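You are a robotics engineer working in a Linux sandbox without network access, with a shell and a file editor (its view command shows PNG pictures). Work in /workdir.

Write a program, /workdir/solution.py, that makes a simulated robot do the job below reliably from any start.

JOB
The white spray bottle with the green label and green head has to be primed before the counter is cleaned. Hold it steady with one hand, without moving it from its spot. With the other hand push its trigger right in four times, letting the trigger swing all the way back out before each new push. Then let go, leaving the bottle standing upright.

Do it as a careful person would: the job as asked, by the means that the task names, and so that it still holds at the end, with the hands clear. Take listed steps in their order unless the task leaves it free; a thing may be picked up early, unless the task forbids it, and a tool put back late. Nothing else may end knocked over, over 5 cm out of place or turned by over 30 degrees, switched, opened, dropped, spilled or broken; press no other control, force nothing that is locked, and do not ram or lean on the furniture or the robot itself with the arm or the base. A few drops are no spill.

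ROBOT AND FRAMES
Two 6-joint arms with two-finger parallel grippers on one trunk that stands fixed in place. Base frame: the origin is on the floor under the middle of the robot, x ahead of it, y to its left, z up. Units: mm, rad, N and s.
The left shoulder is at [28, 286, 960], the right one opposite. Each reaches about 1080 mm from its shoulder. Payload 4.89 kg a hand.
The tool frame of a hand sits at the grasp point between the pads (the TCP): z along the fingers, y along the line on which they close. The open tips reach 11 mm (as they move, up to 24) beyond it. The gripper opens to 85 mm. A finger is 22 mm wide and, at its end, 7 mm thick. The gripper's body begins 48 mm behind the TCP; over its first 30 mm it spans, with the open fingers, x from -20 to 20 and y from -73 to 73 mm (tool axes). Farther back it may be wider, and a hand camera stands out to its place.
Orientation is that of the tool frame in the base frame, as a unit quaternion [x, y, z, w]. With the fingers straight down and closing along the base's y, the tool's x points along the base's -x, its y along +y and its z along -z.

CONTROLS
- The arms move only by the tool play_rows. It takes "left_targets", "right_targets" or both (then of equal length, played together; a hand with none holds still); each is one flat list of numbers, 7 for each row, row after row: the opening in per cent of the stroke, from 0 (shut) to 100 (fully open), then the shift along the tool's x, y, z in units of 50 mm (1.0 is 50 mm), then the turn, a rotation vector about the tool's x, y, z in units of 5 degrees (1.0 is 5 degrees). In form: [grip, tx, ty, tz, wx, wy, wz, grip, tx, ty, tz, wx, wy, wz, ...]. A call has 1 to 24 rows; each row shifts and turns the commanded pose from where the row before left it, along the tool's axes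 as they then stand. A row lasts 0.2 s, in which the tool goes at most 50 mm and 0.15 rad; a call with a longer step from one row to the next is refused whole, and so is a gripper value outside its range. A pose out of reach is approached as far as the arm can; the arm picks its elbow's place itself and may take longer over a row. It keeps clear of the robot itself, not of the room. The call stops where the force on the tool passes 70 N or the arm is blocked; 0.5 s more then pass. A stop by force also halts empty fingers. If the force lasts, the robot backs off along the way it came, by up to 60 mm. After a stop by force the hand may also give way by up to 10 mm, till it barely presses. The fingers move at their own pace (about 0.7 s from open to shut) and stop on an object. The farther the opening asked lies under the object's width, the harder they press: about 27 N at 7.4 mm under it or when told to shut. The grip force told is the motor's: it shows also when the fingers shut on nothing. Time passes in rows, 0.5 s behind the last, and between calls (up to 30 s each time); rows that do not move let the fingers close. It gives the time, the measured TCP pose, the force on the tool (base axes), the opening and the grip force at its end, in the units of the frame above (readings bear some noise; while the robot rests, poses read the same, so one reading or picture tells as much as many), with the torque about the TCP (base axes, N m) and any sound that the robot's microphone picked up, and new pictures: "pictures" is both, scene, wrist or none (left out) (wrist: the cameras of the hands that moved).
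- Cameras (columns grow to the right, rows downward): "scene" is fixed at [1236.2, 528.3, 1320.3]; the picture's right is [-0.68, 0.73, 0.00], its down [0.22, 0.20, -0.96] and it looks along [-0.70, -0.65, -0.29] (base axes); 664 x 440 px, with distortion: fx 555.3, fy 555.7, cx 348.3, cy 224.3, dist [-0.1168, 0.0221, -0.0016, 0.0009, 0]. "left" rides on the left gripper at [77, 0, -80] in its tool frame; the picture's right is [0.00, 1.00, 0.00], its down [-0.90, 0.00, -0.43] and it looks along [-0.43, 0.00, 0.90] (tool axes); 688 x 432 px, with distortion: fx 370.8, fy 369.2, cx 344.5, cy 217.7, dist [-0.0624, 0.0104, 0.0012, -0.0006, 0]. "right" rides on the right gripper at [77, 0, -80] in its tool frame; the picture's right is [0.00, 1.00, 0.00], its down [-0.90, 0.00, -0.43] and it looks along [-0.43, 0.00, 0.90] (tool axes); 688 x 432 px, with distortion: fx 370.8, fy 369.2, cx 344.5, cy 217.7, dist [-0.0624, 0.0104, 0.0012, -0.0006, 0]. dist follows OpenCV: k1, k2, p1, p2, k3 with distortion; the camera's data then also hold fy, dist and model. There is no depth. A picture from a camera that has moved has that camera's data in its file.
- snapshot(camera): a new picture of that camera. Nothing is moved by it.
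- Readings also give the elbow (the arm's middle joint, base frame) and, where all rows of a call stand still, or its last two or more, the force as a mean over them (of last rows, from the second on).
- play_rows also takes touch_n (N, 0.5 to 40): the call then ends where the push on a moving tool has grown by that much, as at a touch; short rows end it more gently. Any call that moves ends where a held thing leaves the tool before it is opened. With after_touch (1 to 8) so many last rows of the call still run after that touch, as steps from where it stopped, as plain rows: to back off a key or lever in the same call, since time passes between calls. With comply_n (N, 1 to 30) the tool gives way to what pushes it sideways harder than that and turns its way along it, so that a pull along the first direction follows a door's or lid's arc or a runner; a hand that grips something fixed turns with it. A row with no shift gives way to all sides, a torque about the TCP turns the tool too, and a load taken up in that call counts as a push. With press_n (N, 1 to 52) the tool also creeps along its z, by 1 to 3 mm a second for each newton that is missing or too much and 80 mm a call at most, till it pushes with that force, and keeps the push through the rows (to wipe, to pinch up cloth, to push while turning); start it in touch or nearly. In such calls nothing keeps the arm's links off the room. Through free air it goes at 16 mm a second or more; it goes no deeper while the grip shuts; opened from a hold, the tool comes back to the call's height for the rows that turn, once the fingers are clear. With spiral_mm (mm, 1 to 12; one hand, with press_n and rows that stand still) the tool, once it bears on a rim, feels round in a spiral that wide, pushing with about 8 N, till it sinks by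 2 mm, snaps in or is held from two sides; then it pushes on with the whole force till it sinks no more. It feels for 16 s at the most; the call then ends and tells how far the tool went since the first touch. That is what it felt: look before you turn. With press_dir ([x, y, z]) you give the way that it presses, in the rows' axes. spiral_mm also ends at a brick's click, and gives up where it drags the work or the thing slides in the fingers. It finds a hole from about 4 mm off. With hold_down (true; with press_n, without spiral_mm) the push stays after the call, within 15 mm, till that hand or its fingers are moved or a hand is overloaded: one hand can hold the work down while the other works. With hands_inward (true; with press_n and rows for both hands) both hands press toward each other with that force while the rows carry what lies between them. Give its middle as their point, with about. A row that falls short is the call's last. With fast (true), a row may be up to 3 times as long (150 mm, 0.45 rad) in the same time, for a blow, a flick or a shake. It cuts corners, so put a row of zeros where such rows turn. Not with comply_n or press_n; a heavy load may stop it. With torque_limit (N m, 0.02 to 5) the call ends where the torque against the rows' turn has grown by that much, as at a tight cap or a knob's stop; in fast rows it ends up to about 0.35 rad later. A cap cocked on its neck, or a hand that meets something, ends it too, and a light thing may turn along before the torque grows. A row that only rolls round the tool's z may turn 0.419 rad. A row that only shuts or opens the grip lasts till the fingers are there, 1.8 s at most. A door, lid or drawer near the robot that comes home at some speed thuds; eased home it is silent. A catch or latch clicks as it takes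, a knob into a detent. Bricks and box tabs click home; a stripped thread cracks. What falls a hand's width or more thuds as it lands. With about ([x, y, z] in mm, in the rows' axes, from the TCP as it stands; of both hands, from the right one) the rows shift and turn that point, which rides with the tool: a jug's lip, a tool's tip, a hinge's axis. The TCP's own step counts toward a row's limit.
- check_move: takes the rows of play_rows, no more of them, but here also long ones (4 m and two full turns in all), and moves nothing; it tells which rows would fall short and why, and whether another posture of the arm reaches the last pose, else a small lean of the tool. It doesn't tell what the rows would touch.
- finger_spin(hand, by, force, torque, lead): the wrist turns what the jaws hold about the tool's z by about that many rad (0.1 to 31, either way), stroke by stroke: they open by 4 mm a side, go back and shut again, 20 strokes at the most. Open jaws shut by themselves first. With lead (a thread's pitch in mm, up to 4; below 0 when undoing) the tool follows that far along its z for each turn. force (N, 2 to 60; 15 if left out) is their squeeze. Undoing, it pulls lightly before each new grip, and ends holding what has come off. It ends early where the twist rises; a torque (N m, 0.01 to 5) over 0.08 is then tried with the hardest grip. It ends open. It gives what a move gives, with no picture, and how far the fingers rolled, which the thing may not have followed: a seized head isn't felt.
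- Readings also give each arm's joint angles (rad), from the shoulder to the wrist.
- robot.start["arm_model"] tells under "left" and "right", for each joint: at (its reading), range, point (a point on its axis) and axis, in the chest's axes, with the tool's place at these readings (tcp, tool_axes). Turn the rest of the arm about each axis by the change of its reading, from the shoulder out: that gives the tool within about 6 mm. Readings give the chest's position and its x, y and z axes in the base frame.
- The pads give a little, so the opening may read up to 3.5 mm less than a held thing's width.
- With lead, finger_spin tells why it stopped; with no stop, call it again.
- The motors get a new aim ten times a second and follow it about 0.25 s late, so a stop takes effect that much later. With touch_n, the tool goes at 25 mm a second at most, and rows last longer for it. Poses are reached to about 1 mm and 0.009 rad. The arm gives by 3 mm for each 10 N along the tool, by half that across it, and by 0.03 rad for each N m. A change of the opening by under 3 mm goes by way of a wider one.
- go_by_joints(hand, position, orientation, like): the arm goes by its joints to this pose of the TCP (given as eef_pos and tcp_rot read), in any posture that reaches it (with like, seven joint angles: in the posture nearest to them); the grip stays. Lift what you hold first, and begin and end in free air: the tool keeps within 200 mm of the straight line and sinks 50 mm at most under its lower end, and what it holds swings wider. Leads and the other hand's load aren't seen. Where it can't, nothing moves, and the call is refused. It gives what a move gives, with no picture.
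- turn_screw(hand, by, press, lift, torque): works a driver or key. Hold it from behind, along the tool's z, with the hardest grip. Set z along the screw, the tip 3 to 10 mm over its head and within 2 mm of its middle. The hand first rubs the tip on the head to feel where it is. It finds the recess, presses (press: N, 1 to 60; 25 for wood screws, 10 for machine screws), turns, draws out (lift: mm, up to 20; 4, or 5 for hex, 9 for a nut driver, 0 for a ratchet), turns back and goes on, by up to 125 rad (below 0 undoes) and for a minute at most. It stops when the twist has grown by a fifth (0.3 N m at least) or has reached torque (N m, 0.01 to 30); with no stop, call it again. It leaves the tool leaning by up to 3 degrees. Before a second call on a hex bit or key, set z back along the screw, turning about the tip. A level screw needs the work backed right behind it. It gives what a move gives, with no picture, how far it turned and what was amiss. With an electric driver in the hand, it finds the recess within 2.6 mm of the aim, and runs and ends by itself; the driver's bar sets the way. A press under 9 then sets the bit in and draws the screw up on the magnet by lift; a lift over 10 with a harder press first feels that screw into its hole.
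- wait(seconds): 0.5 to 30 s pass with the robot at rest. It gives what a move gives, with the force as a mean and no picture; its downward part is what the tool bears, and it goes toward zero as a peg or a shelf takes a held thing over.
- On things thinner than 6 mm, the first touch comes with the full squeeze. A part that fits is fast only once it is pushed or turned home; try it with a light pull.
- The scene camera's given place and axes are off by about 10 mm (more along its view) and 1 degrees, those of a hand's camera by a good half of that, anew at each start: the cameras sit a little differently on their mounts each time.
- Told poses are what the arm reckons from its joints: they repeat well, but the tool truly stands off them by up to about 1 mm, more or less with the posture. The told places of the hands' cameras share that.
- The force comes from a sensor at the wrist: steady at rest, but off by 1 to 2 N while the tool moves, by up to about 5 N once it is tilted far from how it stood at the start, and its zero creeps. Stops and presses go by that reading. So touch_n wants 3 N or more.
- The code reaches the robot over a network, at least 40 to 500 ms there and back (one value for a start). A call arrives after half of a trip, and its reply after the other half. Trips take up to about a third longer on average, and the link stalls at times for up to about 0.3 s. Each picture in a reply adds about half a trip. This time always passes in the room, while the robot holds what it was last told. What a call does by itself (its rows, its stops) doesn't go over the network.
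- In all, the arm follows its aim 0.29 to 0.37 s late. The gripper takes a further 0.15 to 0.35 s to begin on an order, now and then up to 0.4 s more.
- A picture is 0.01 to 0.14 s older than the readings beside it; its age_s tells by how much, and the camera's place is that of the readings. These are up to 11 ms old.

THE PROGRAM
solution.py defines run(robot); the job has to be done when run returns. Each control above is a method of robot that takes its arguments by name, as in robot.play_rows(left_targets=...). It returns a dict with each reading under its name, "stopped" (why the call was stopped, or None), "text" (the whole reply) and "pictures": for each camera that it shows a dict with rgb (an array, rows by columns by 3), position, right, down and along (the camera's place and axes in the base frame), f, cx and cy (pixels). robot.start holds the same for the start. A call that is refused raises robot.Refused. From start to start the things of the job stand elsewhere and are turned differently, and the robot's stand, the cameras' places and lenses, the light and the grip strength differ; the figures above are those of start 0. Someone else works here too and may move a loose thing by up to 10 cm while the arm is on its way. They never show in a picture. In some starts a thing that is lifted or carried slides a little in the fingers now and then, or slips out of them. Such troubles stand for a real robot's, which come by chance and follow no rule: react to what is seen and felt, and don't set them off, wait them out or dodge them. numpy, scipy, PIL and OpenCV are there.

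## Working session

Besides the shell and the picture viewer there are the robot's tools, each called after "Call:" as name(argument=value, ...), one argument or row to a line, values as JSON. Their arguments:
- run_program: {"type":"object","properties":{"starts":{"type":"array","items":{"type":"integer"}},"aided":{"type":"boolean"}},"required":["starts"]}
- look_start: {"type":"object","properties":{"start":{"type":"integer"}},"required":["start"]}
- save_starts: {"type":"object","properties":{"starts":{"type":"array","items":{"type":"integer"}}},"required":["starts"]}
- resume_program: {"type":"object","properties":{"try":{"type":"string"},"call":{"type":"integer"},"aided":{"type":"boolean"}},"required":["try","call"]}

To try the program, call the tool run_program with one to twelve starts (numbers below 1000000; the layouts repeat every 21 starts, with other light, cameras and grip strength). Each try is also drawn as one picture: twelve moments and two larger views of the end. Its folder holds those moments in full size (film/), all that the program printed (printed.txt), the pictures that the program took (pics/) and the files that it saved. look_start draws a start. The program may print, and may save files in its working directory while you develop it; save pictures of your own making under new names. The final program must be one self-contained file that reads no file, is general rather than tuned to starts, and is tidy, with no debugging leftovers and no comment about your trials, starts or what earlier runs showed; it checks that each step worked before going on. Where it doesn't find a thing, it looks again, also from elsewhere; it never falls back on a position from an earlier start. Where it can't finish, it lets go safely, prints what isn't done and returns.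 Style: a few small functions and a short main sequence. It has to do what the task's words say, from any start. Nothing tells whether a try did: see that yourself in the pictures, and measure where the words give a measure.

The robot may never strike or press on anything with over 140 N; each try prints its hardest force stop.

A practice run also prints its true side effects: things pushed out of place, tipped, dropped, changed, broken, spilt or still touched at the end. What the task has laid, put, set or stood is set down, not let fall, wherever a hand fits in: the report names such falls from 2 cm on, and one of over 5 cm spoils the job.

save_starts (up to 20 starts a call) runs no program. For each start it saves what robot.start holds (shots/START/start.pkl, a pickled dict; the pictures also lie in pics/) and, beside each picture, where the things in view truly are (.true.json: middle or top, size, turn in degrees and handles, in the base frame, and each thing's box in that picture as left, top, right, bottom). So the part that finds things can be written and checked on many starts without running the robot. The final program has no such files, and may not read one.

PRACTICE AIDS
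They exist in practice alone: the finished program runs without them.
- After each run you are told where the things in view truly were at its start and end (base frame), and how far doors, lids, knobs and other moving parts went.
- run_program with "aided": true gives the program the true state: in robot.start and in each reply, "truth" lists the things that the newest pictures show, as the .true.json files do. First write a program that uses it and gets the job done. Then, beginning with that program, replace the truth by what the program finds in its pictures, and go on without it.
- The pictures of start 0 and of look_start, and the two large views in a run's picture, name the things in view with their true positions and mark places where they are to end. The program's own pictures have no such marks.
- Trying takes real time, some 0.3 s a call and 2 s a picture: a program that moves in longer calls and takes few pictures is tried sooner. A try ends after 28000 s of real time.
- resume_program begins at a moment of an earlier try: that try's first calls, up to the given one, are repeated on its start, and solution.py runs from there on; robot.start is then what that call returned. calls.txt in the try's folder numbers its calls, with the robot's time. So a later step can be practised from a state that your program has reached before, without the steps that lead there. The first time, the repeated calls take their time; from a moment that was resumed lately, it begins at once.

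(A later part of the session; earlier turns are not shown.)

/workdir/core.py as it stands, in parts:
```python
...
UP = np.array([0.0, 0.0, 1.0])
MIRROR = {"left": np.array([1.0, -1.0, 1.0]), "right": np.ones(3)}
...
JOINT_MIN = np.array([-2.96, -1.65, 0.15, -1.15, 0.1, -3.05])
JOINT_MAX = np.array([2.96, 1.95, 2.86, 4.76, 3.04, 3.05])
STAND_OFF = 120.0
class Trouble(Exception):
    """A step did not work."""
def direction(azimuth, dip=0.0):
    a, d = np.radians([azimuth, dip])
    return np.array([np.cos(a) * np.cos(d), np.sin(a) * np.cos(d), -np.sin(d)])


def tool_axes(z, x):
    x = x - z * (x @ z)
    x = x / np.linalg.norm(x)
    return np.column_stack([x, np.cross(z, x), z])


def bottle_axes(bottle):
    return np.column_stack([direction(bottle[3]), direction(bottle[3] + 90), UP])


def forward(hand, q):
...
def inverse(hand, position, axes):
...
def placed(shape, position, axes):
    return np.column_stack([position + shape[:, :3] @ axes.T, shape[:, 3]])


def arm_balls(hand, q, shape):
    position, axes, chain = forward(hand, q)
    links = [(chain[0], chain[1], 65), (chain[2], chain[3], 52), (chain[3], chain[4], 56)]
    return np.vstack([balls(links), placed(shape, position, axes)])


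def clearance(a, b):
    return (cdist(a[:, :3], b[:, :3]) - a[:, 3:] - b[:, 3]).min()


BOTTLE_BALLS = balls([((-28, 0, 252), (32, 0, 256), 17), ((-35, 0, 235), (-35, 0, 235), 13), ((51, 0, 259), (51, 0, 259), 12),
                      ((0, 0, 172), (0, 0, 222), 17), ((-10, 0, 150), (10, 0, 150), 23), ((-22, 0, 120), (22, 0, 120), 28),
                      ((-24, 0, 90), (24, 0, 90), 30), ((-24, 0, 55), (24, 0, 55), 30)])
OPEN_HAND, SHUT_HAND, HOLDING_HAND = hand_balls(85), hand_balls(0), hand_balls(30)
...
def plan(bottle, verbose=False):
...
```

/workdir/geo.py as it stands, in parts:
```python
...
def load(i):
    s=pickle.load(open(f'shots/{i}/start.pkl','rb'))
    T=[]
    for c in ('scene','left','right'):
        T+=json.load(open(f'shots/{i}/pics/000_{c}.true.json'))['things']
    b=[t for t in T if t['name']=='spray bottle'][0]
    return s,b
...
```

```bash
cd /workdir; cat > motion.py <<'E'


class Arms:
    """The robot with its latest readings."""

    def __init__(self, robot):
        self.robot, self.now = robot, robot.start
        self.grip = {"left": 100, "right": 100}

    def joints(self, hand):
        return np.delete(self.now[hand + "_joint angles"], 2)

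    def pose(self, hand):
        return np.array(self.now[hand + "_eef_pos"]), Rotation.from_quat(self.now[hand + "_tcp_rot"]).as_matrix()

    def force(self, hand):
        return np.array(self.now.get(hand + "_mean force", self.now[hand + "_ft_force"]))

    def shape(self, hand):
        return OPEN_HAND if self.grip[hand] else SHUT_HAND

    def play(self, hand, steps, **options):
        """Plays (shift in mm, turn in rad) steps, in tool axes; tells whether they ran to their end."""
        rows = [[self.grip[hand], *(shift / 50), *(np.degrees(turn) / 5)] for shift, turn in steps]
        for first in range(0, len(rows), 24):
            targets = np.ravel(rows[first:first + 24]).tolist()
            self.now = self.robot.play_rows(**{hand + "_targets": targets}, pictures="none", **options)
            if self.now["stopped"]:
                print('stopped', self.now["stopped"])
                return False
        return True

    def follow(self, hand, poses, pace=40, **options):
        steps, (p0, r0) = [], self.pose(hand)
        for p1, r1 in poses:
            turn = Rotation.from_matrix(r0.T @ r1).as_rotvec()
            count = int(max(np.linalg.norm(p1 - p0) / pace, np.linalg.norm(turn) / 0.14)) + 1
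            for i in range(count):
                axes = r0 @ Rotation.from_rotvec(turn * i / count).as_matrix()
                steps.append((axes.T @ (p1 - p0) / count, turn / count))
            p0, r0 = p1, r1
        done = self.play(hand, steps, **options)
        print(hand, 'follow', len(steps), 't', self.now['t'], 'err', np.round(self.pose(hand)[0] - p0, 1), 'F', self.force(hand))
        return done and np.linalg.norm(self.pose(hand)[0] - p0) < 8

    def shift(self, hand, by, pace=2.0, rest=0, **options):
        count = int(np.linalg.norm(by) / pace) + 1
        step = (self.pose(hand)[1].T @ by / count, np.zeros(3))
        return self.play(hand, [step] * count + [(np.zeros(3), np.zeros(3))] * rest, **options)

    def set_grip(self, hand, opening):
        self.grip[hand] = opening
        self.shift(hand, np.zeros(3), rest=1)
        return self.now[hand + "_finger_gap"]


def other(hand):
    return "left" if hand == "right" else "right"


def route(arms, hand, goal, bottle):
    """Joint samples from here to the goal, clear of the bottle, the counter and the other arm."""
    start, shape = arms.joints(hand), arms.shape(hand)
    things = arm_balls(other(hand), arms.joints(other(hand)), arms.shape(other(hand)))
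    floor = -np.inf
    if bottle is not None:
        things, floor = np.vstack([things, placed(BOTTLE_BALLS, bottle[:3], bottle_axes(bottle))]), bottle[2] + 40

    def room(q):
        arm = arm_balls(hand, q, shape)
        return min(clearance(arm, things), (arm[:, 2] - arm[:, 3])[arm[:, 0] > 300].min() - floor)

    def line(a, b):
        return list(np.linspace(a, b, 2 + int(np.abs(b - a).max() / 0.1))[1:])

    need = min(50, room(start) - 3, room(goal) - 3)
    rng = np.random.default_rng(0)
    for spread in np.linspace(0, 0.6, 300):
        via = np.clip((start + goal) / 2 + spread * rng.normal(size=6), JOINT_MIN + 0.1, JOINT_MAX - 0.1)
        path = line(start, via) + line(via, goal)
        if all(room(q) > need for q in path):
            print('route', hand, 'spread', round(spread, 2), 'need', round(need))
            return path
    return None


def travel(arms, goals, bottle):
    """Takes the hands to their goal poses, one after the other, in an order that is free."""
    waiting = dict(goals)
    while waiting:
        for hand, pose in waiting.items():
            path = route(arms, hand, inverse(hand, *pose), bottle)
            if path:
                break
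        else:
            raise Trouble("no free way for the arms")
        if not arms.follow(hand, [forward(hand, q)[:2] for q in path]):
            raise Trouble(f"the {hand} arm did not get through")
        del waiting[hand]


def lookout(hand, turn=0):
    z = direction(10 + turn * MIRROR[hand][1], 55) * MIRROR[hand]
    return np.array([470.0, -260.0, 1310.0]) * MIRROR[hand], tool_axes(z, -UP)


def pose_at(bottle, place, back=0.0, out=0.0):
    axes = bottle_axes(bottle) @ place[1]
    return bottle[:3] + bottle_axes(bottle) @ (place[0] + [out, 0, 0]) - back * axes[:, 2], axes
E
cat > aided.py <<'E'

import pickle
LOG=[]
def tr(o):
    T=o.get('truth') or []
    b=[t for t in T if t['name']=='spray bottle']; g=[t for t in T if 'trigger' in t['name']]
    return (b[0] if b else None),(g[0] if g else None)
def look(arms,tag,cams=('left','right','scene')):
    pics={};b=g=None
    for c in cams:
        o=arms.robot.snapshot(camera=c); pics[c]=o['pictures'][c]
        b1,g1=tr(o); b=b1 or b; g=g1 or g
    LOG.append(dict(tag=tag,pics=pics,b=b,g=g,now={k:v for k,v in arms.now.items() if k!='pictures'}))
    pickle.dump(LOG,open('log.pkl','wb'))
    phi=b['yaw']+180; c=np.array(b['centre'])-135*UP-2.5*direction(phi)
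    print('LOOK',tag,arms.now['t'],b['centre'],b['yaw'],b['tilt'],g and g['now'])
    return np.r_[c,phi]
def run(robot):
    arms=Arms(robot)
    print('START',tr(robot.start)[0])
    for hand in MIRROR:
        p,R=arms.pose(hand); arms.follow(hand,[(np.r_[p[:2],1300],R)])
    travel(arms,{h:lookout(h) for h in MIRROR},None)
    bottle=look(arms,'survey')
    for k in range(4):
        holder,hold,pusher,push=plan(bottle,True)
        arms.set_grip(pusher,0); arms.set_grip(holder,100)
        travel(arms,{holder:pose_at(bottle,hold,STAND_OFF),pusher:pose_at(bottle,push,STAND_OFF,15)},bottle)
        b2=look(arms,'standoff')
        moved=np.abs(b2-bottle).max()>5; bottle=b2
        if moved: print('MOVED'); continue
        arms.follow(holder,[pose_at(bottle,hold,50)],pace=20)
        b2=look(arms,'half',(holder,pusher))
        moved=np.abs(b2-bottle).max()>5; bottle=b2
        if moved: print('MOVED'); arms.shift(holder,-70*arms.pose(holder)[1][:,2],20); continue
        arms.follow(holder,[pose_at(bottle,hold)],pace=10)
        b2=look(arms,'in',(holder,pusher))
        moved=np.abs(b2-bottle).max()>5; bottle=b2
        if not moved: break
        print('MOVED'); arms.shift(holder,-120*arms.pose(holder)[1][:,2],20)
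    print('gap',arms.set_grip(holder,0),arms.force(holder),arms.now[holder+'_grasp_force'])
    arms.follow(pusher,[pose_at(bottle,push,0,15)],pace=15)
    bottle=look(arms,'pre',(holder,pusher))
    u=direction(bottle[3]); B=bottle_axes(bottle)
    arms.shift(pusher,0*u,rest=2)
    P0,H0=arms.pose(pusher)[0],arms.pose(holder)[0]; F0,G0=arms.force(pusher),arms.force(holder)
    n=0
    for step in [9]+[3]*14:
        arms.shift(pusher,-u*step,rest=3); n+=step
        F=(arms.force(pusher)-F0)@B
        print('PUSH',n,np.round((arms.pose(pusher)[0]-P0)@B,1),np.round((arms.pose(holder)[0]-H0)@B,1),np.round(F,1),np.round((arms.force(holder)-G0)@B,1),[x and (x.get('now'),x['centre']) for x in tr(arms.now)])
        if F[0]>18: break
    look(arms,'pushed',(pusher,))
    arms.shift(pusher,u*n,8)
    look(arms,'released',(pusher,))
    for k in range(1):
        arms.shift(pusher,-u*45,2,touch_n=15)
        print('TOUCH',np.round((arms.pose(pusher)[0]-P0)@B,1),np.round((arms.force(pusher)-F0)@B,1),arms.now['text'].split('\n')[0:2],arms.now['text'].split('\n')[-2:])
        look(arms,'pushed',(pusher,))
        arms.follow(pusher,[pose_at(bottle,push,0,15)],pace=8)
    arms.follow(pusher,[pose_at(bottle,push,STAND_OFF,15)],pace=20)
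    arms.set_grip(holder,100)
    arms.follow(holder,[pose_at(bottle,hold,STAND_OFF)],pace=20)
    look(arms,'end',(holder,pusher))
E
cat core.py motion.py aided.py > solution.py
```

```text
(no output)
```

Call:
run_program(
  starts=[0,11,13,2],
  aided=true,
)

```text
start 0: the program ran to its end; ended at 77 s after 45 calls; force stops 0; side effects: none; picture: runs/004_start0/film.png
truly, at the start (base frame, mm): spray bottle middle [897.0, 21.0, 1035.0], turned -32.0 degrees; spray bottle trigger middle [866.0, 41.0, 1125.0], turned to -0.0 degrees (shut 0.0, open 20.0); sponge middle [720.0, -160.0, 916.0]; coaster middle [750.0, -370.0, 915.0], turned -76.0 degrees; coaster middle [750.0, -370.0, 909.0], turned -83.0 degrees; coaster middle [750.0, -370.0, 903.0], turned -90.0 degrees
truly, at the end (base frame, mm): spray bottle middle [902.0, 19.0, 1035.0], turned -32.0 degrees; spray bottle trigger middle [870.0, 38.0, 1125.0], turned to -0.0 degrees (shut 0.0, open 20.0); sponge middle [720.0, -160.0, 916.0]; lane five send button middle [979.0, 156.0, 902.0], slid to -0.0 (shut 0.0, open 2.0); lane six send button middle [1013.0, -77.0, 902.0], slid to -0.0 (shut 0.0, open 2.0); coaster middle [750.0, -370.0, 915.0], turned -76.0 degrees; coaster middle [750.0, -370.0, 909.0], turned -83.0 degrees; coaster middle [750.0, -370.0, 903.0], turned -90.0 degrees
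truly, parts that move: spray bottle trigger turns from 0 (shut) to 20 (open) degrees: -0 at the start, -0 to 20 on the way, -0 at the end; lane five send button slides from 0 (shut) to 2 (open) mm: -0 at the start, -0 to -0 on the way, -0 at the end; lane six send button slides from 0 (shut) to 2 (open) mm: -0 at the start, -0 to -0 on the way, -0 at the end; sugar syrup pump slides from 0 (shut) to 18 (open) mm: -0 at the start, -0 to -0 on the way, -0 at the end
5.0] -32.0 0 -0.0
left follow 4 t 27.0 err [ 0.2 -0.5  0. ] F [-0.2 -0.9  0.4]
LOOK half 27.0 [897.0, 21.0, 1035.0] -32.0 0 -0.0
left follow 5 t 30.3 err [-0.3  0.6 -1.1] F [ 0.  -0.5  0.4]
LOOK in 30.3 [897.0, 21.0, 1035.0] -32.0 0 -0.0
gap 24.1 [-0.65 -0.7   0.48] 26.9
right follow 8 t 37.4 err [-0.2  0.6 -0. ] F [-2.6  4.6  2. ]
LOOK pre 37.4 [897.0, 21.0, 1035.0] -32.0 0 -0.0
PUSH 9 [-7.6 -0.1  0.2] [-0.2 -0.1  0.1] [ 2.6 -0.9  0.6] [-2.3  0.2  0.7] [(None, [897.0, 21.0, 1035.0]), (-0.0, [867.0, 40.0, 1125.0])]
PUSH 12 [-9.6 -0.7  0.1] [-0.5 -0.4  0.2] [ 6.2  1.  -0. ] [-4.8 -0.8  1.2] [(None, [898.0, 21.0, 1035.0]), (2.6, [868.0, 40.0, 1125.0])]
PUSH 15 [-11.9  -0.5  -0.4] [-0.6 -0.3  0.2] [ 6.6  0.5 -0.8] [-5.5 -0.6  1.4] [(None, [898.0, 21.0, 1035.0]), (6.2, [869.0, 39.0, 1125.0])]
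PUSH 18 [-14.2  -0.4  -0.8] [-0.9 -0.2  0.1] [ 7.8 -0.4 -1.4] [-6.9 -0.4  1.6] [(None, [898.0, 21.0, 1035.0]), (9.7, [871.0, 38.0, 1125.0])]
PUSH 21 [-17.7  -0.2  -1.5] [-2.4  0.  -0.2] [ 8.2 -0.4 -2.8] [-9.6  0.4  0.9] [(None, [900.0, 20.0, 1035.0]), (12.4, [873.0, 37.0, 1125.0])]
PUSH 24 [-21.   -0.4  -1.5] [-2.4 -0.1 -0.2] [ 9.6 -0.  -3.5] [-10.1   0.3   0.9] [(None, [900.0, 20.0, 1035.0]), (17.5, [875.0, 35.0, 1125.0])]
PUSH 27 [-23.   -0.3  -1.6] [-2.9 -0.1 -0.2] [11.9  0.7 -4. ] [-12.   -0.1   0.8] [(None, [900.0, 19.0, 1035.0]), (20.0, [876.0, 35.0, 1125.0])]
PUSH 30 [-24.   -0.1  -1.4] [-3.7 -0.2  0. ] [15.1  0.6 -4.2] [-15.5  -0.4   1. ] [(None, [901.0, 19.0, 1035.0]), (20.0, [877.0, 34.0, 1125.0])]
PUSH 33 [-25.    0.   -1.4] [-4.5  0.1 -0.2] [19.4  0.6 -4. ] [-19.5  -0.8   1.1] [(None, [902.0, 18.0, 1035.0]), (20.0, [877.0, 34.0, 1125.0])]
LOOK pushed 59.1 [902.0, 18.0, 1035.0] -32.0 0 20.0
LOOK released 61.8 [900.0, 19.0, 1035.0] -32.0 1 -0.0
stopped stopped in row 16 (right hand): the force on the tool changed by as much as was asked; the commanded pose now lies on the row's line, as far along as the tool got
TOUCH [-18.6   0.5  -0.3] [ 8.3  2.1 -1.3] ['t: 66.5', 'left_eef_pos: [890.1, 25.6, 1158.1]'] ['heard: click', "stopped in row 16 (right hand): the force on the tool changed by as much as was asked; the commanded pose now lies on the row's line, as far along as the tool got"]
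LOOK pushed 66.5 [901.0, 19.0, 1035.0] -32.0 0 12.0
right follow 3 t 68.7 err [ 2.9 -2.3  1. ] F [-1.6  5.5  2.4]
right follow 7 t 71.3 err [0.1 0.2 0.2] F [-1.3  4.6  2.7]
left follow 7 t 76.0 err [-0.5  0.2 -0.1] F [-0.1 -0.9  0.6]
LOOK end 76.0 [902.0, 19.0, 1035.0] -32.0 0 -0.0

start 11: the program ran to its end; ended at 70 s after 46 calls; force stops 0; side effects: none; picture: runs/004_start11/film.png
truly, at the start (base frame, mm): spray bottle middle [870.0, -76.0, 1035.0], turned -71.0 degrees; spray bottle trigger middle [858.0, -41.0, 1125.0], turned to -0.0 degrees (shut 0.0, open 20.0); sponge middle [720.0, -210.0, 916.0]; coaster middle [750.0, -420.0, 915.0], turned -76.0 degrees; coaster middle [750.0, -420.0, 909.0], turned -83.0 degrees; coaster middle [750.0, -420.0, 903.0], turned -90.0 degrees
truly, at the end (base frame, mm): spray bottle middle [871.0, -81.0, 1035.0], turned -71.0 degrees; spray bottle trigger middle [859.0, -47.0, 1125.0], turned to -0.0 degrees (shut 0.0, open 20.0); sponge middle [720.0, -210.0, 916.0]; lane five send button middle [979.0, 106.0, 902.0], slid to -0.0 (shut 0.0, open 2.0); lane six send button middle [1013.0, -127.0, 902.0], slid to -0.0 (shut 0.0, open 2.0)
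truly, parts that move: spray bottle trigger turns from 0 (shut) to 20 (open) degrees: -0 at the start, -0 to 20 on the way, -0 at the end; lane five send button slides from 0 (shut) to 2 (open) mm: -0 at the start, -0 to -0 on the way, -0 at the end; lane six send button slides from 0 (shut) to 2 (open) mm: -0 at the start, -0 to -0 on the way, -0 at the end; lane four send button slides from 0 (shut) to 2 (open) mm: -0 at the start, -0 to -0 on the way, -0 at the end; sugar syrup pump slides from 0 (shut) to 18 (open) mm: -0 at the start, -0 to -0 on the way, -0 at the end
 F [ 2.1  0.7 -1.2]
LOOK in 27.4 [870.0, -76.0, 1035.0] -71.0 0 -0.0
gap 23.9 [ 2.11  0.67 -1.29] 26.9
right follow 8 t 32.6 err [ 1.  -0.4 -0. ] F [ 0.5 -1.6 -3. ]
LOOK pre 32.6 [870.0, -76.0, 1035.0] -71.0 0 -0.0
PUSH 9 [-7.1  1.   0.2] [-0.6  0.3  0.1] [ 4.4 -0.1 -0.3] [-2.3 -0.5  0.6] [(None, [870.0, -76.0, 1035.0]), (-0.0, [858.0, -42.0, 1125.0])]
PUSH 12 [-9.2  1.  -0.3] [-0.8  0.4  0. ] [ 6.1  0.7 -1.4] [-3.7 -0.9  1.2] [(None, [870.0, -77.0, 1035.0]), (3.1, [858.0, -43.0, 1125.0])]
PUSH 15 [-12.2   1.   -0.9] [-1.   0.5  0.1] [ 6.8  1.6 -2.4] [-4.6 -1.1  1.7] [(None, [870.0, -77.0, 1035.0]), (7.3, [859.0, -45.0, 1125.0])]
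PUSH 18 [-15.1   1.3  -1. ] [-1.4  0.8  0.2] [ 7.8  0.8 -3.6] [-5.4 -1.2  2.1] [(None, [870.0, -77.0, 1035.0]), (11.4, [859.0, -47.0, 1125.0])]
PUSH 21 [-17.5   1.4  -1.2] [-1.6  1.   0.2] [ 8.8  0.8 -3.2] [-5.7 -0.9  2.1] [(None, [870.0, -77.0, 1035.0]), (14.7, [860.0, -49.0, 1125.0])]
PUSH 24 [-20.4   1.8  -1.5] [-2.8  1.2  0.1] [ 9.5  1.  -4.8] [-8.4 -0.6  2. ] [(None, [870.0, -79.0, 1035.0]), (17.2, [860.0, -51.0, 1125.0])]
PUSH 27 [-22.3   1.6  -1.4] [-3.   1.2  0.1] [10.7  1.4 -4.8] [-9.2 -0.9  2. ] [(None, [870.0, -79.0, 1035.0]), (20.0, [861.0, -52.0, 1125.0])]
PUSH 30 [-23.7   2.1  -1.4] [-4.   1.6  0.3] [14.3  2.1 -5.6] [-12.7  -1.4   2.7] [(None, [870.0, -80.0, 1035.0]), (20.0, [861.0, -53.0, 1125.0])]
PUSH 33 [-25.2   2.7  -1.6] [-5.2  2.1  0.2] [17.7  2.7 -5.3] [-15.9  -1.9   2.9] [(None, [870.0, -82.0, 1035.0]), (20.0, [861.0, -55.0, 1125.0])]
PUSH 36 [-25.7   3.1  -1.2] [-6.2  2.6  0.2] [21.7  1.8 -4.7] [-18.4  -1.7   3.2] [(None, [870.0, -82.0, 1035.0]), (20.0, [861.0, -55.0, 1125.0])]
LOOK pushed 54.4 [870.0, -82.0, 1035.0] -71.0 0 20.0
LOOK released 56.6 [870.0, -77.0, 1035.0] -71.0 0 -0.0
stopped stopped in row 18 (right hand): the force on the tool changed by as much as was asked; the commanded pose now lies on the row's line, as far along as the tool got
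TOUCH [-19.9   2.6  -1. ] [ 8.2  1.2 -2.8] ['t: 61.2', 'left_eef_pos: [872.2, -88.7, 1158.2]'] ['heard: click', "stopped in row 18 (right hand): the force on the tool changed by as much as was asked; the commanded pose now lies on the row's line, as far along as the tool got"]
LOOK pushed 61.2 [870.0, -82.0, 1035.0] -72.0 0 11.7
right follow 3 t 63.0 err [ 2.3 -2.4  1.3] F [ 0.2 -2.  -3.2]
right follow 7 t 65.3 err [ 0.4 -0.1  0.1] F [ 0.8 -1.7 -3.3]
left follow 7 t 69.7 err [-1.2  0.1  0.1] F [ 1.7  0.4 -1.5]
LOOK end 69.7 [871.0, -81.0, 1035.0] -71.0 0 -0.0

start 13: the program ran to its end; ended at 75 s after 46 calls; force stops 0; side effects: none; picture: runs/004_start13/film.png
truly, at the start (base frame, mm): spray bottle middle [852.0, 131.0, 1035.0], turned 92.0 degrees; spray bottle trigger middle [854.0, 94.0, 1125.0], turned to -0.0 degrees (shut 0.0, open 20.0); sponge middle [720.0, -160.0, 916.0]; coaster middle [750.0, -370.0, 915.0], turned -76.0 degrees; coaster middle [750.0, -370.0, 909.0], turned -83.0 degrees; coaster middle [750.0, -370.0, 903.0], turned -90.0 degrees
truly, at the end (base frame, mm): spray bottle middle [853.0, 139.0, 1035.0], turned 93.0 degrees; spray bottle trigger middle [854.0, 102.0, 1125.0], turned to -0.0 degrees (shut 0.0, open 20.0); sponge middle [720.0, -160.0, 916.0]; lane six send button middle [1013.0, -77.0, 902.0], slid to -0.0 (shut 0.0, open 2.0)
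truly, parts that move: spray bottle trigger turns from 0 (shut) to 20 (open) degrees: -0 at the start, -0 to 20 on the way, -0 at the end; lane five send button slides from 0 (shut) to 2 (open) mm: -0 at the start, -0 to -0 on the way, -0 at the end; lane four send button slides from 0 (shut) to 2 (open) mm: -0 at the start, -0 to -0 on the way, -0 at the end; lane six send button slides from 0 (shut) to 2 (open) mm: -0 at the start, -0 to -0 on the way, -0 at the end
-0.2 -0.1] F [ 0.3 -1.2 -0.3]
LOOK in 30.2 [852.0, 131.0, 1035.0] 92.0 0 -0.0
gap 24.1 [ 0.56 -1.11 -0.38] 34.7
right follow 8 t 36.1 err [ 0.1 -0.  -0.4] F [ 2.1 -2.2  3.8]
LOOK pre 36.1 [852.0, 130.0, 1035.0] 92.0 0 -0.0
PUSH 9 [-6.7  0.7  0.2] [-0.5  0.3  0.2] [ 3.7 -0.5 -0.3] [-1.3  0.2 -0.2] [(None, [852.0, 131.0, 1035.0]), (-0.0, [854.0, 94.0, 1125.0])]
PUSH 12 [-9.2  1.   0.2] [-1.5  0.5  0.2] [ 6.1 -1.8 -1. ] [-3.2  1.4  0.5] [(None, [852.0, 131.0, 1035.0]), (2.3, [854.0, 96.0, 1125.0])]
PUSH 15 [-11.6   1.1  -0.6] [-1.8  0.5  0.1] [ 7.1 -1.2 -1.5] [-3.3  1.3  0.4] [(None, [852.0, 132.0, 1035.0]), (5.9, [854.0, 98.0, 1125.0])]
PUSH 18 [-15.1   1.2  -1.2] [-2.5  0.7  0. ] [ 7.5 -1.3 -2. ] [-5.   1.3  0.2] [(None, [852.0, 133.0, 1035.0]), (9.7, [854.0, 100.0, 1125.0])]
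PUSH 21 [-18.4   1.1  -1.3] [-3.1  0.9  0.3] [ 8.5 -1.4 -3.1] [-6.8  1.4  0.1] [(None, [853.0, 134.0, 1035.0]), (13.4, [854.0, 102.0, 1125.0])]
PUSH 24 [-20.9   1.4  -1.4] [-3.3  1.   0.2] [ 9.4 -1.8 -3.5] [-7.3  1.5  0.1] [(None, [853.0, 134.0, 1035.0]), (17.1, [854.0, 104.0, 1125.0])]
PUSH 27 [-23.9   1.6  -1.4] [-4.2  0.9  0.1] [10.6 -1.8 -3.2] [-8.6  1.5 -0.3] [(None, [853.0, 135.0, 1035.0]), (20.0, [854.0, 106.0, 1125.0])]
PUSH 30 [-25.4   2.   -1.3] [-5.6  1.2  0.3] [13.8 -2.7 -3.7] [-11.8   1.7   0. ] [(None, [853.0, 137.0, 1035.0]), (20.0, [854.0, 108.0, 1125.0])]
PUSH 33 [-26.9   2.   -1.5] [-7.1  1.2  0.7] [15.6 -2.6 -4.2] [-13.8   2.   -0.1] [(None, [853.0, 139.0, 1035.0]), (20.0, [854.0, 109.0, 1125.0])]
PUSH 36 [-28.8   2.5  -1.4] [-8.6  1.9  0.7] [19.  -3.1 -4.5] [-17.3   2.3  -0.3] [(None, [854.0, 141.0, 1035.0]), (20.0, [855.0, 111.0, 1125.0])]
LOOK pushed 58.7 [854.0, 141.0, 1035.0] 93.0 1 20.0
LOOK released 61.1 [852.0, 133.0, 1035.0] 92.0 1 -0.0
stopped stopped in row 17 (right hand): the force on the tool changed by as much as was asked; the commanded pose now lies on the row's line, as far along as the tool got
TOUCH [-22.3   3.   -0.3] [ 8.   1.9 -1. ] ['t: 65.9', 'left_eef_pos: [852.5, 153.4, 1157.1]'] ['heard: click', "stopped in row 17 (right hand): the force on the tool changed by as much as was asked; the commanded pose now lies on the row's line, as far along as the tool got"]
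LOOK pushed 65.9 [853.0, 139.0, 1035.0] 93.0 0 11.6
right follow 3 t 67.9 err [-1.1  2.3  1.2] F [ 2.2 -2.   4.1]
right follow 6 t 70.0 err [-0.2 -0.3 -0.9] F [ 2.6 -2.7  4.4]
left follow 6 t 74.3 err [ 0.  -0.4  0.6] F [ 0.3 -1.8 -1. ]
LOOK end 74.3 [853.0, 139.0, 1035.0] 93.0 0 -0.0

start 2: the program ran to its end; ended at 65 s after 45 calls; force stops 0; side effects: none; picture: runs/004_start2/film.png
truly, at the start (base frame, mm): spray bottle middle [749.0, 140.0, 1035.0], turned 148.0 degrees; spray bottle trigger middle [780.0, 120.0, 1125.0], turned to -0.0 degrees (shut 0.0, open 20.0); sponge middle [770.0, -260.0, 916.0]
truly, at the end (base frame, mm): spray bottle middle [744.0, 142.0, 1035.0], turned 148.0 degrees; spray bottle trigger middle [775.0, 123.0, 1125.0], turned to -0.0 degrees (shut 0.0, open 20.0); sponge middle [770.0, -260.0, 916.0]; lane five send button middle [1029.0, 56.0, 902.0], slid to -0.0 (shut 0.0, open 2.0); lane six send button middle [1063.0, -177.0, 902.0], slid to -0.0 (shut 0.0, open 2.0)
truly, parts that move: spray bottle trigger turns from 0 (shut) to 20 (open) degrees: -0 at the start, -0 to 20 on the way, -0 at the end; lane five send button slides from 0 (shut) to 2 (open) mm: -0 at the start, -0 to -0 on the way, -0 at the end; lane six send button slides from 0 (shut) to 2 (open) mm: -0 at the start, -0 to -0 on the way, -0 at the end; lane four send button slides from 0 (shut) to 2 (open) mm: -0 at the start, -0 to -0 on the way, -0 at the end
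ft follow 4 t 22.8 err [ 0.2  0.5 -0.1] F [-0.3 -0.2 -0.1]
LOOK half 22.8 [749.0, 140.0, 1035.0] 148.0 0 -0.0
left follow 5 t 25.3 err [-0.5  0.3 -0.3] F [-0.4 -0.1  0.5]
LOOK in 25.3 [749.0, 140.0, 1035.0] 148.0 0 -0.0
gap 24.0 [-0.55  0.02 -0.02] 20.5
right follow 8 t 30.3 err [-0.6  0.5  0.2] F [-0.4  2.3 -0.4]
LOOK pre 30.3 [749.0, 140.0, 1035.0] 148.0 0 -0.0
PUSH 9 [-7.1 -0.1 -0.6] [-0.3 -0.2  0. ] [5.1 1.  0.6] [-1.6 -0.5 -0. ] [(None, [749.0, 140.0, 1035.0]), (0.5, [780.0, 120.0, 1125.0])]
PUSH 12 [-9.2  0.2 -0.9] [-1.   0.2 -0.1] [ 6.3 -0.3 -1.7] [-3.6 -0.1  0.1] [(None, [748.0, 140.0, 1035.0]), (2.7, [779.0, 121.0, 1125.0])]
PUSH 15 [-11.5   0.3  -1.6] [-1.   0.2 -0.1] [ 6.5  0.1 -2. ] [-4.5 -0.4  0.2] [(None, [748.0, 140.0, 1035.0]), (6.3, [777.0, 122.0, 1125.0])]
PUSH 18 [-14.6   0.3  -2. ] [-1.5  0.3 -0.1] [ 7.6  0.2 -3.9] [-6.4 -0.5  0.3] [(None, [748.0, 140.0, 1035.0]), (10.4, [776.0, 123.0, 1125.0])]
PUSH 21 [-16.7   0.1  -2.2] [-1.6 -0.1  0. ] [ 8.4  0.8 -4.1] [-7.  -0.9  0.3] [(None, [748.0, 140.0, 1035.0]), (13.5, [774.0, 124.0, 1125.0])]
PUSH 24 [-20.   -0.2  -2.2] [-1.8 -0.1  0. ] [ 9.6  0.9 -4.2] [-7.9 -1.   0.2] [(None, [747.0, 140.0, 1035.0]), (18.1, [772.0, 125.0, 1125.0])]
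PUSH 27 [-22.2   0.   -2.1] [-2.3  0.1  0. ] [11.8  0.4 -3.8] [-9.8 -0.7  0. ] [(None, [747.0, 141.0, 1035.0]), (20.0, [771.0, 126.0, 1125.0])]
PUSH 30 [-23.3  -0.1  -2.1] [-3.2  0.2  0.1] [16.1  0.5 -3.8] [-13.5  -1.    0. ] [(None, [746.0, 142.0, 1035.0]), (20.0, [770.0, 126.0, 1125.0])]
PUSH 33 [-25.1  -0.1  -2. ] [-4.6  0.2  0.4] [19.6  1.3 -4.6] [-17.7  -1.4   0.3] [(None, [744.0, 143.0, 1035.0]), (20.0, [769.0, 127.0, 1125.0])]
LOOK pushed 49.6 [744.0, 143.0, 1035.0] 148.0 1 20.0
LOOK released 51.7 [748.0, 141.0, 1035.0] 148.0 0 -0.0
stopped stopped in row 17 (right hand): the force on the tool changed by as much as was asked; the commanded pose now lies on the row's line, as far along as the tool got
TOUCH [-18.7   0.2  -0.6] [ 7.8  0.4 -1.1] ['t: 56.1', 'left_eef_pos: [735.3, 148.0, 1158.1]'] ['heard: click', "stopped in row 17 (right hand): the force on the tool changed by as much as was asked; the commanded pose now lies on the row's line, as far along as the tool got"]
LOOK pushed 56.1 [745.0, 142.0, 1035.0] 148.0 0 11.8
right follow 3 t 57.8 err [-2.6  2.9  1.5] F [-0.1  1.7 -0.2]
right follow 7 t 60.0 err [ 0.1  0.2 -0.3] F [-0.1  1.7 -0.4]
left follow 7 t 64.3 err [-0.   0.2  0.1] F [ 0.   0.2 -0.9]
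LOOK end 64.3 [744.0, 142.0, 1035.0] 148.0 0 -0.0
```

View /workdir/runs/004_start11/film.png

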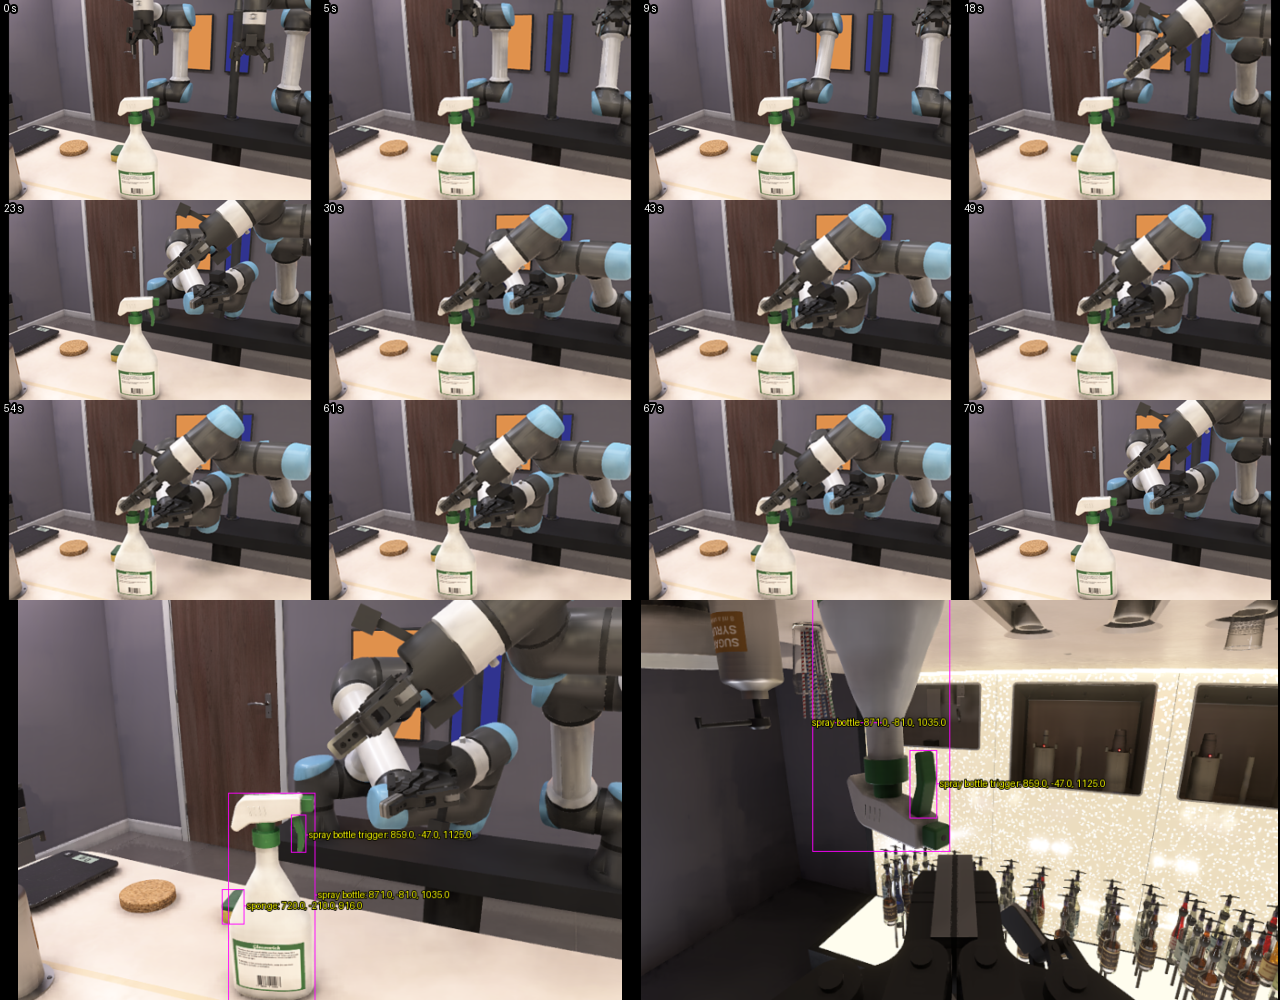

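```bash
cd /workdir; head -16 runs/004_start11/printed.txt | cut -c1-220; cat > show.py <<'E'
import pickle,sys,cv2,numpy as np
rows=[]
tags=sys.argv[1].split(',')
for d in sys.argv[2:]:
    L=pickle.load(open(d+'/log.pkl','rb')); r=[]; seen=set()
    for e in L:
        if e['tag'] in tags and e['tag'] not in seen:
            seen.add(e['tag'])
            for c in ('left','right'):
                if c in e['pics']:
                    im=cv2.resize(e['pics'][c]['rgb'],(400,251),interpolation=cv2.INTER_AREA); cv2.putText(im,d[9:]+' '+e['tag']+' '+c,(5,15),0,.5,(255,0,0),1); r.append(im)
    rows.append(np.hstack(r))
w=max(r.shape[1] for r in rows)
cv2.imwrite('a.png',np.vstack([np.pad(r,((0,0),(0,w-r.shape[1]),(0,0))) for r in rows])[:,:,::-1])
E
python3 show.py survey,standoff,pushed runs/004_start*
```

```text
START {'name': 'spray bottle', 'centre': [870.0, -76.0, 1035.0], 'size': [111.0, 58.0, 270.0], 'yaw': -71.0, 'tilt': 0, 'foot_top_z': [900.0, 1170.0]}
left follow 3 t 1.5 err [-0.4  0.1  0.7] F [-0.4 -0.1  0.4]
right follow 2 t 2.8 err [-0.5  0.1 -0.5] F [-0.5 -0.1  0.1]
route left spread 0.0 need 50
left follow 8 t 5.4 err [0.  0.3 0.1] F [-0.6  1.5 -0.7]
route right spread 0.0 need 50
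right follow 8 t 7.9 err [0.4 0.3 0.8] F [ 0.1 -1.6 -0.7]
LOOK survey 7.9 [870.0, -76.0, 1035.0] -71.0 0 -0.0
score 62 hold left head at [ -5.  -0. 258.] az 180 dip 40 camx [-0.6  0.   0.8] m 24 | push az 50 dip 10 camx [ 0.1  0.1 -1. ] m 38 | gap 17
route left spread 0.0 need 50
left follow 24 t 18.3 err [ 0.6  0.4 -0.6] F [ 1.9  0.3 -1.7]
route right spread 0.05 need 50
right follow 15 t 22.3 err [ 0.5 -1.2  0.6] F [ 0.6 -2.4 -3.2]
LOOK standoff 22.3 [870.0, -76.0, 1035.0] -71.0 0 -0.0
left follow 4 t 24.9 err [ 0.2 -0.8 -0.5] F [ 2.   0.6 -1.2]
LOOK half 24.9 [870.0, -76.0, 1035.0] -71.0 0 -0.0
```

View /workdir/a.png

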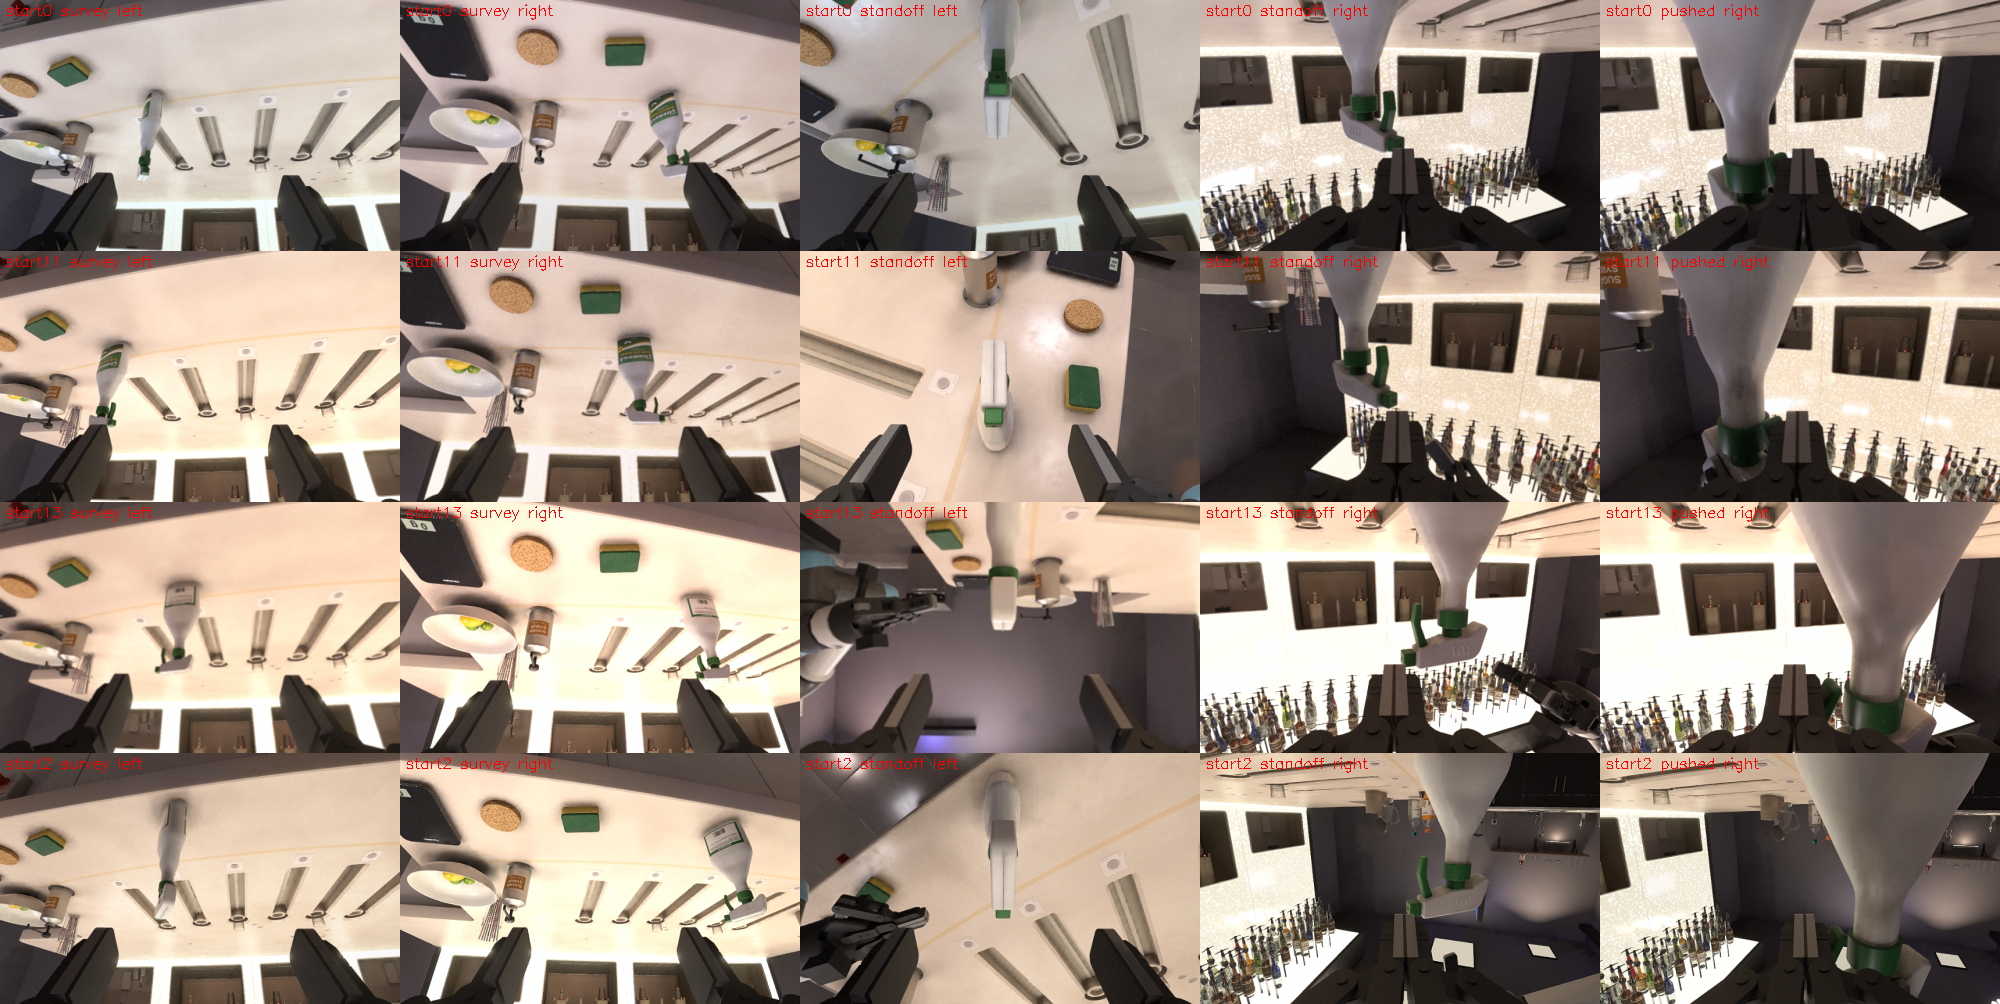

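```bash
cd /workdir; sed -i 's/direction(10 + turn \* MIRROR\[hand\]\[1\], 55)/direction(18 + turn * MIRROR[hand][1], 44)/; s/\[470.0, -260.0, 1310.0\]/[480.0, -230.0, 1320.0]/' motion.py
sed -i "s/^        print(hand, 'follow'.*//; s/^            print('route'.*//" motion.py
python3 - <<'E'
s=open('aided.py').read()
a=s.index("    arms.follow(pusher,[pose_at(bottle,push,0,15)],pace=15)")
b=s.index("    arms.follow(pusher,[pose_at(bottle,push,STAND_OFF,15)],pace=20)")
s=s[:a]+'''    down=int(robot.start['left_eef_pos'][0])%2
    G=arms.force(holder)
    if down: arms.shift(holder,-2*UP,rest=2)
    print('DOWN',down,arms.force(holder)-G)
    arms.follow(pusher,[pose_at(bottle,push,0,12)],pace=15)
    bottle=look(arms,'pre',(pusher,))
    u=direction(bottle[3]); B=bottle_axes(bottle)
    arms.shift(pusher,0*u,rest=2)
    P0,H0=arms.pose(pusher)[0],arms.pose(holder)[0]; F0,G0=arms.force(pusher),arms.force(holder)
    for k in range(4):
        n=0; clicked=0
        for step in [16]+[1.9]*14:
            arms.shift(pusher,-u*step,rest=2); n+=step
            F=(arms.force(pusher)-F0)@B
            heard=[l for l in arms.now['text'].split('\\n') if 'heard' in l]
            if k in (0,3): print('PUSH',round(n),np.round((arms.pose(pusher)[0]-P0-arms.pose(holder)[0]+H0)@B,1)[0],np.round((arms.pose(holder)[0]-H0)@B,1)[0],np.round(F,1),np.round((arms.force(holder)-G0)@B,1),[x and x.get('now',x['centre']) for x in tr(arms.now)],heard,arms.now.get('heard'))
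            if F[0]>18 or (clicked and F[0]>13.5): break
            clicked=clicked or heard
        arms.shift(pusher,u*n,8)
        print('BACK',np.round((arms.pose(pusher)[0]-P0)@B,1),np.round((arms.force(pusher)-F0)@B,1),[x and (x.get('now',x['centre']),x.get('tilt')) for x in tr(arms.now)],arms.now.get('heard'))
'''+s[b:]
s=s.replace("""        arms.follow(holder,[pose_at(bottle,hold,50)],pace=20)
        b2=look(arms,'half',(holder,pusher))
        moved=np.abs(b2-bottle).max()>5; bottle=b2
        if moved: print('MOVED'); arms.shift(holder,-70*arms.pose(holder)[1][:,2],20); continue
""","")
open('aided.py','w').write(s)
E
cat core.py motion.py aided.py > solution.py
```

```text
(no output)
```

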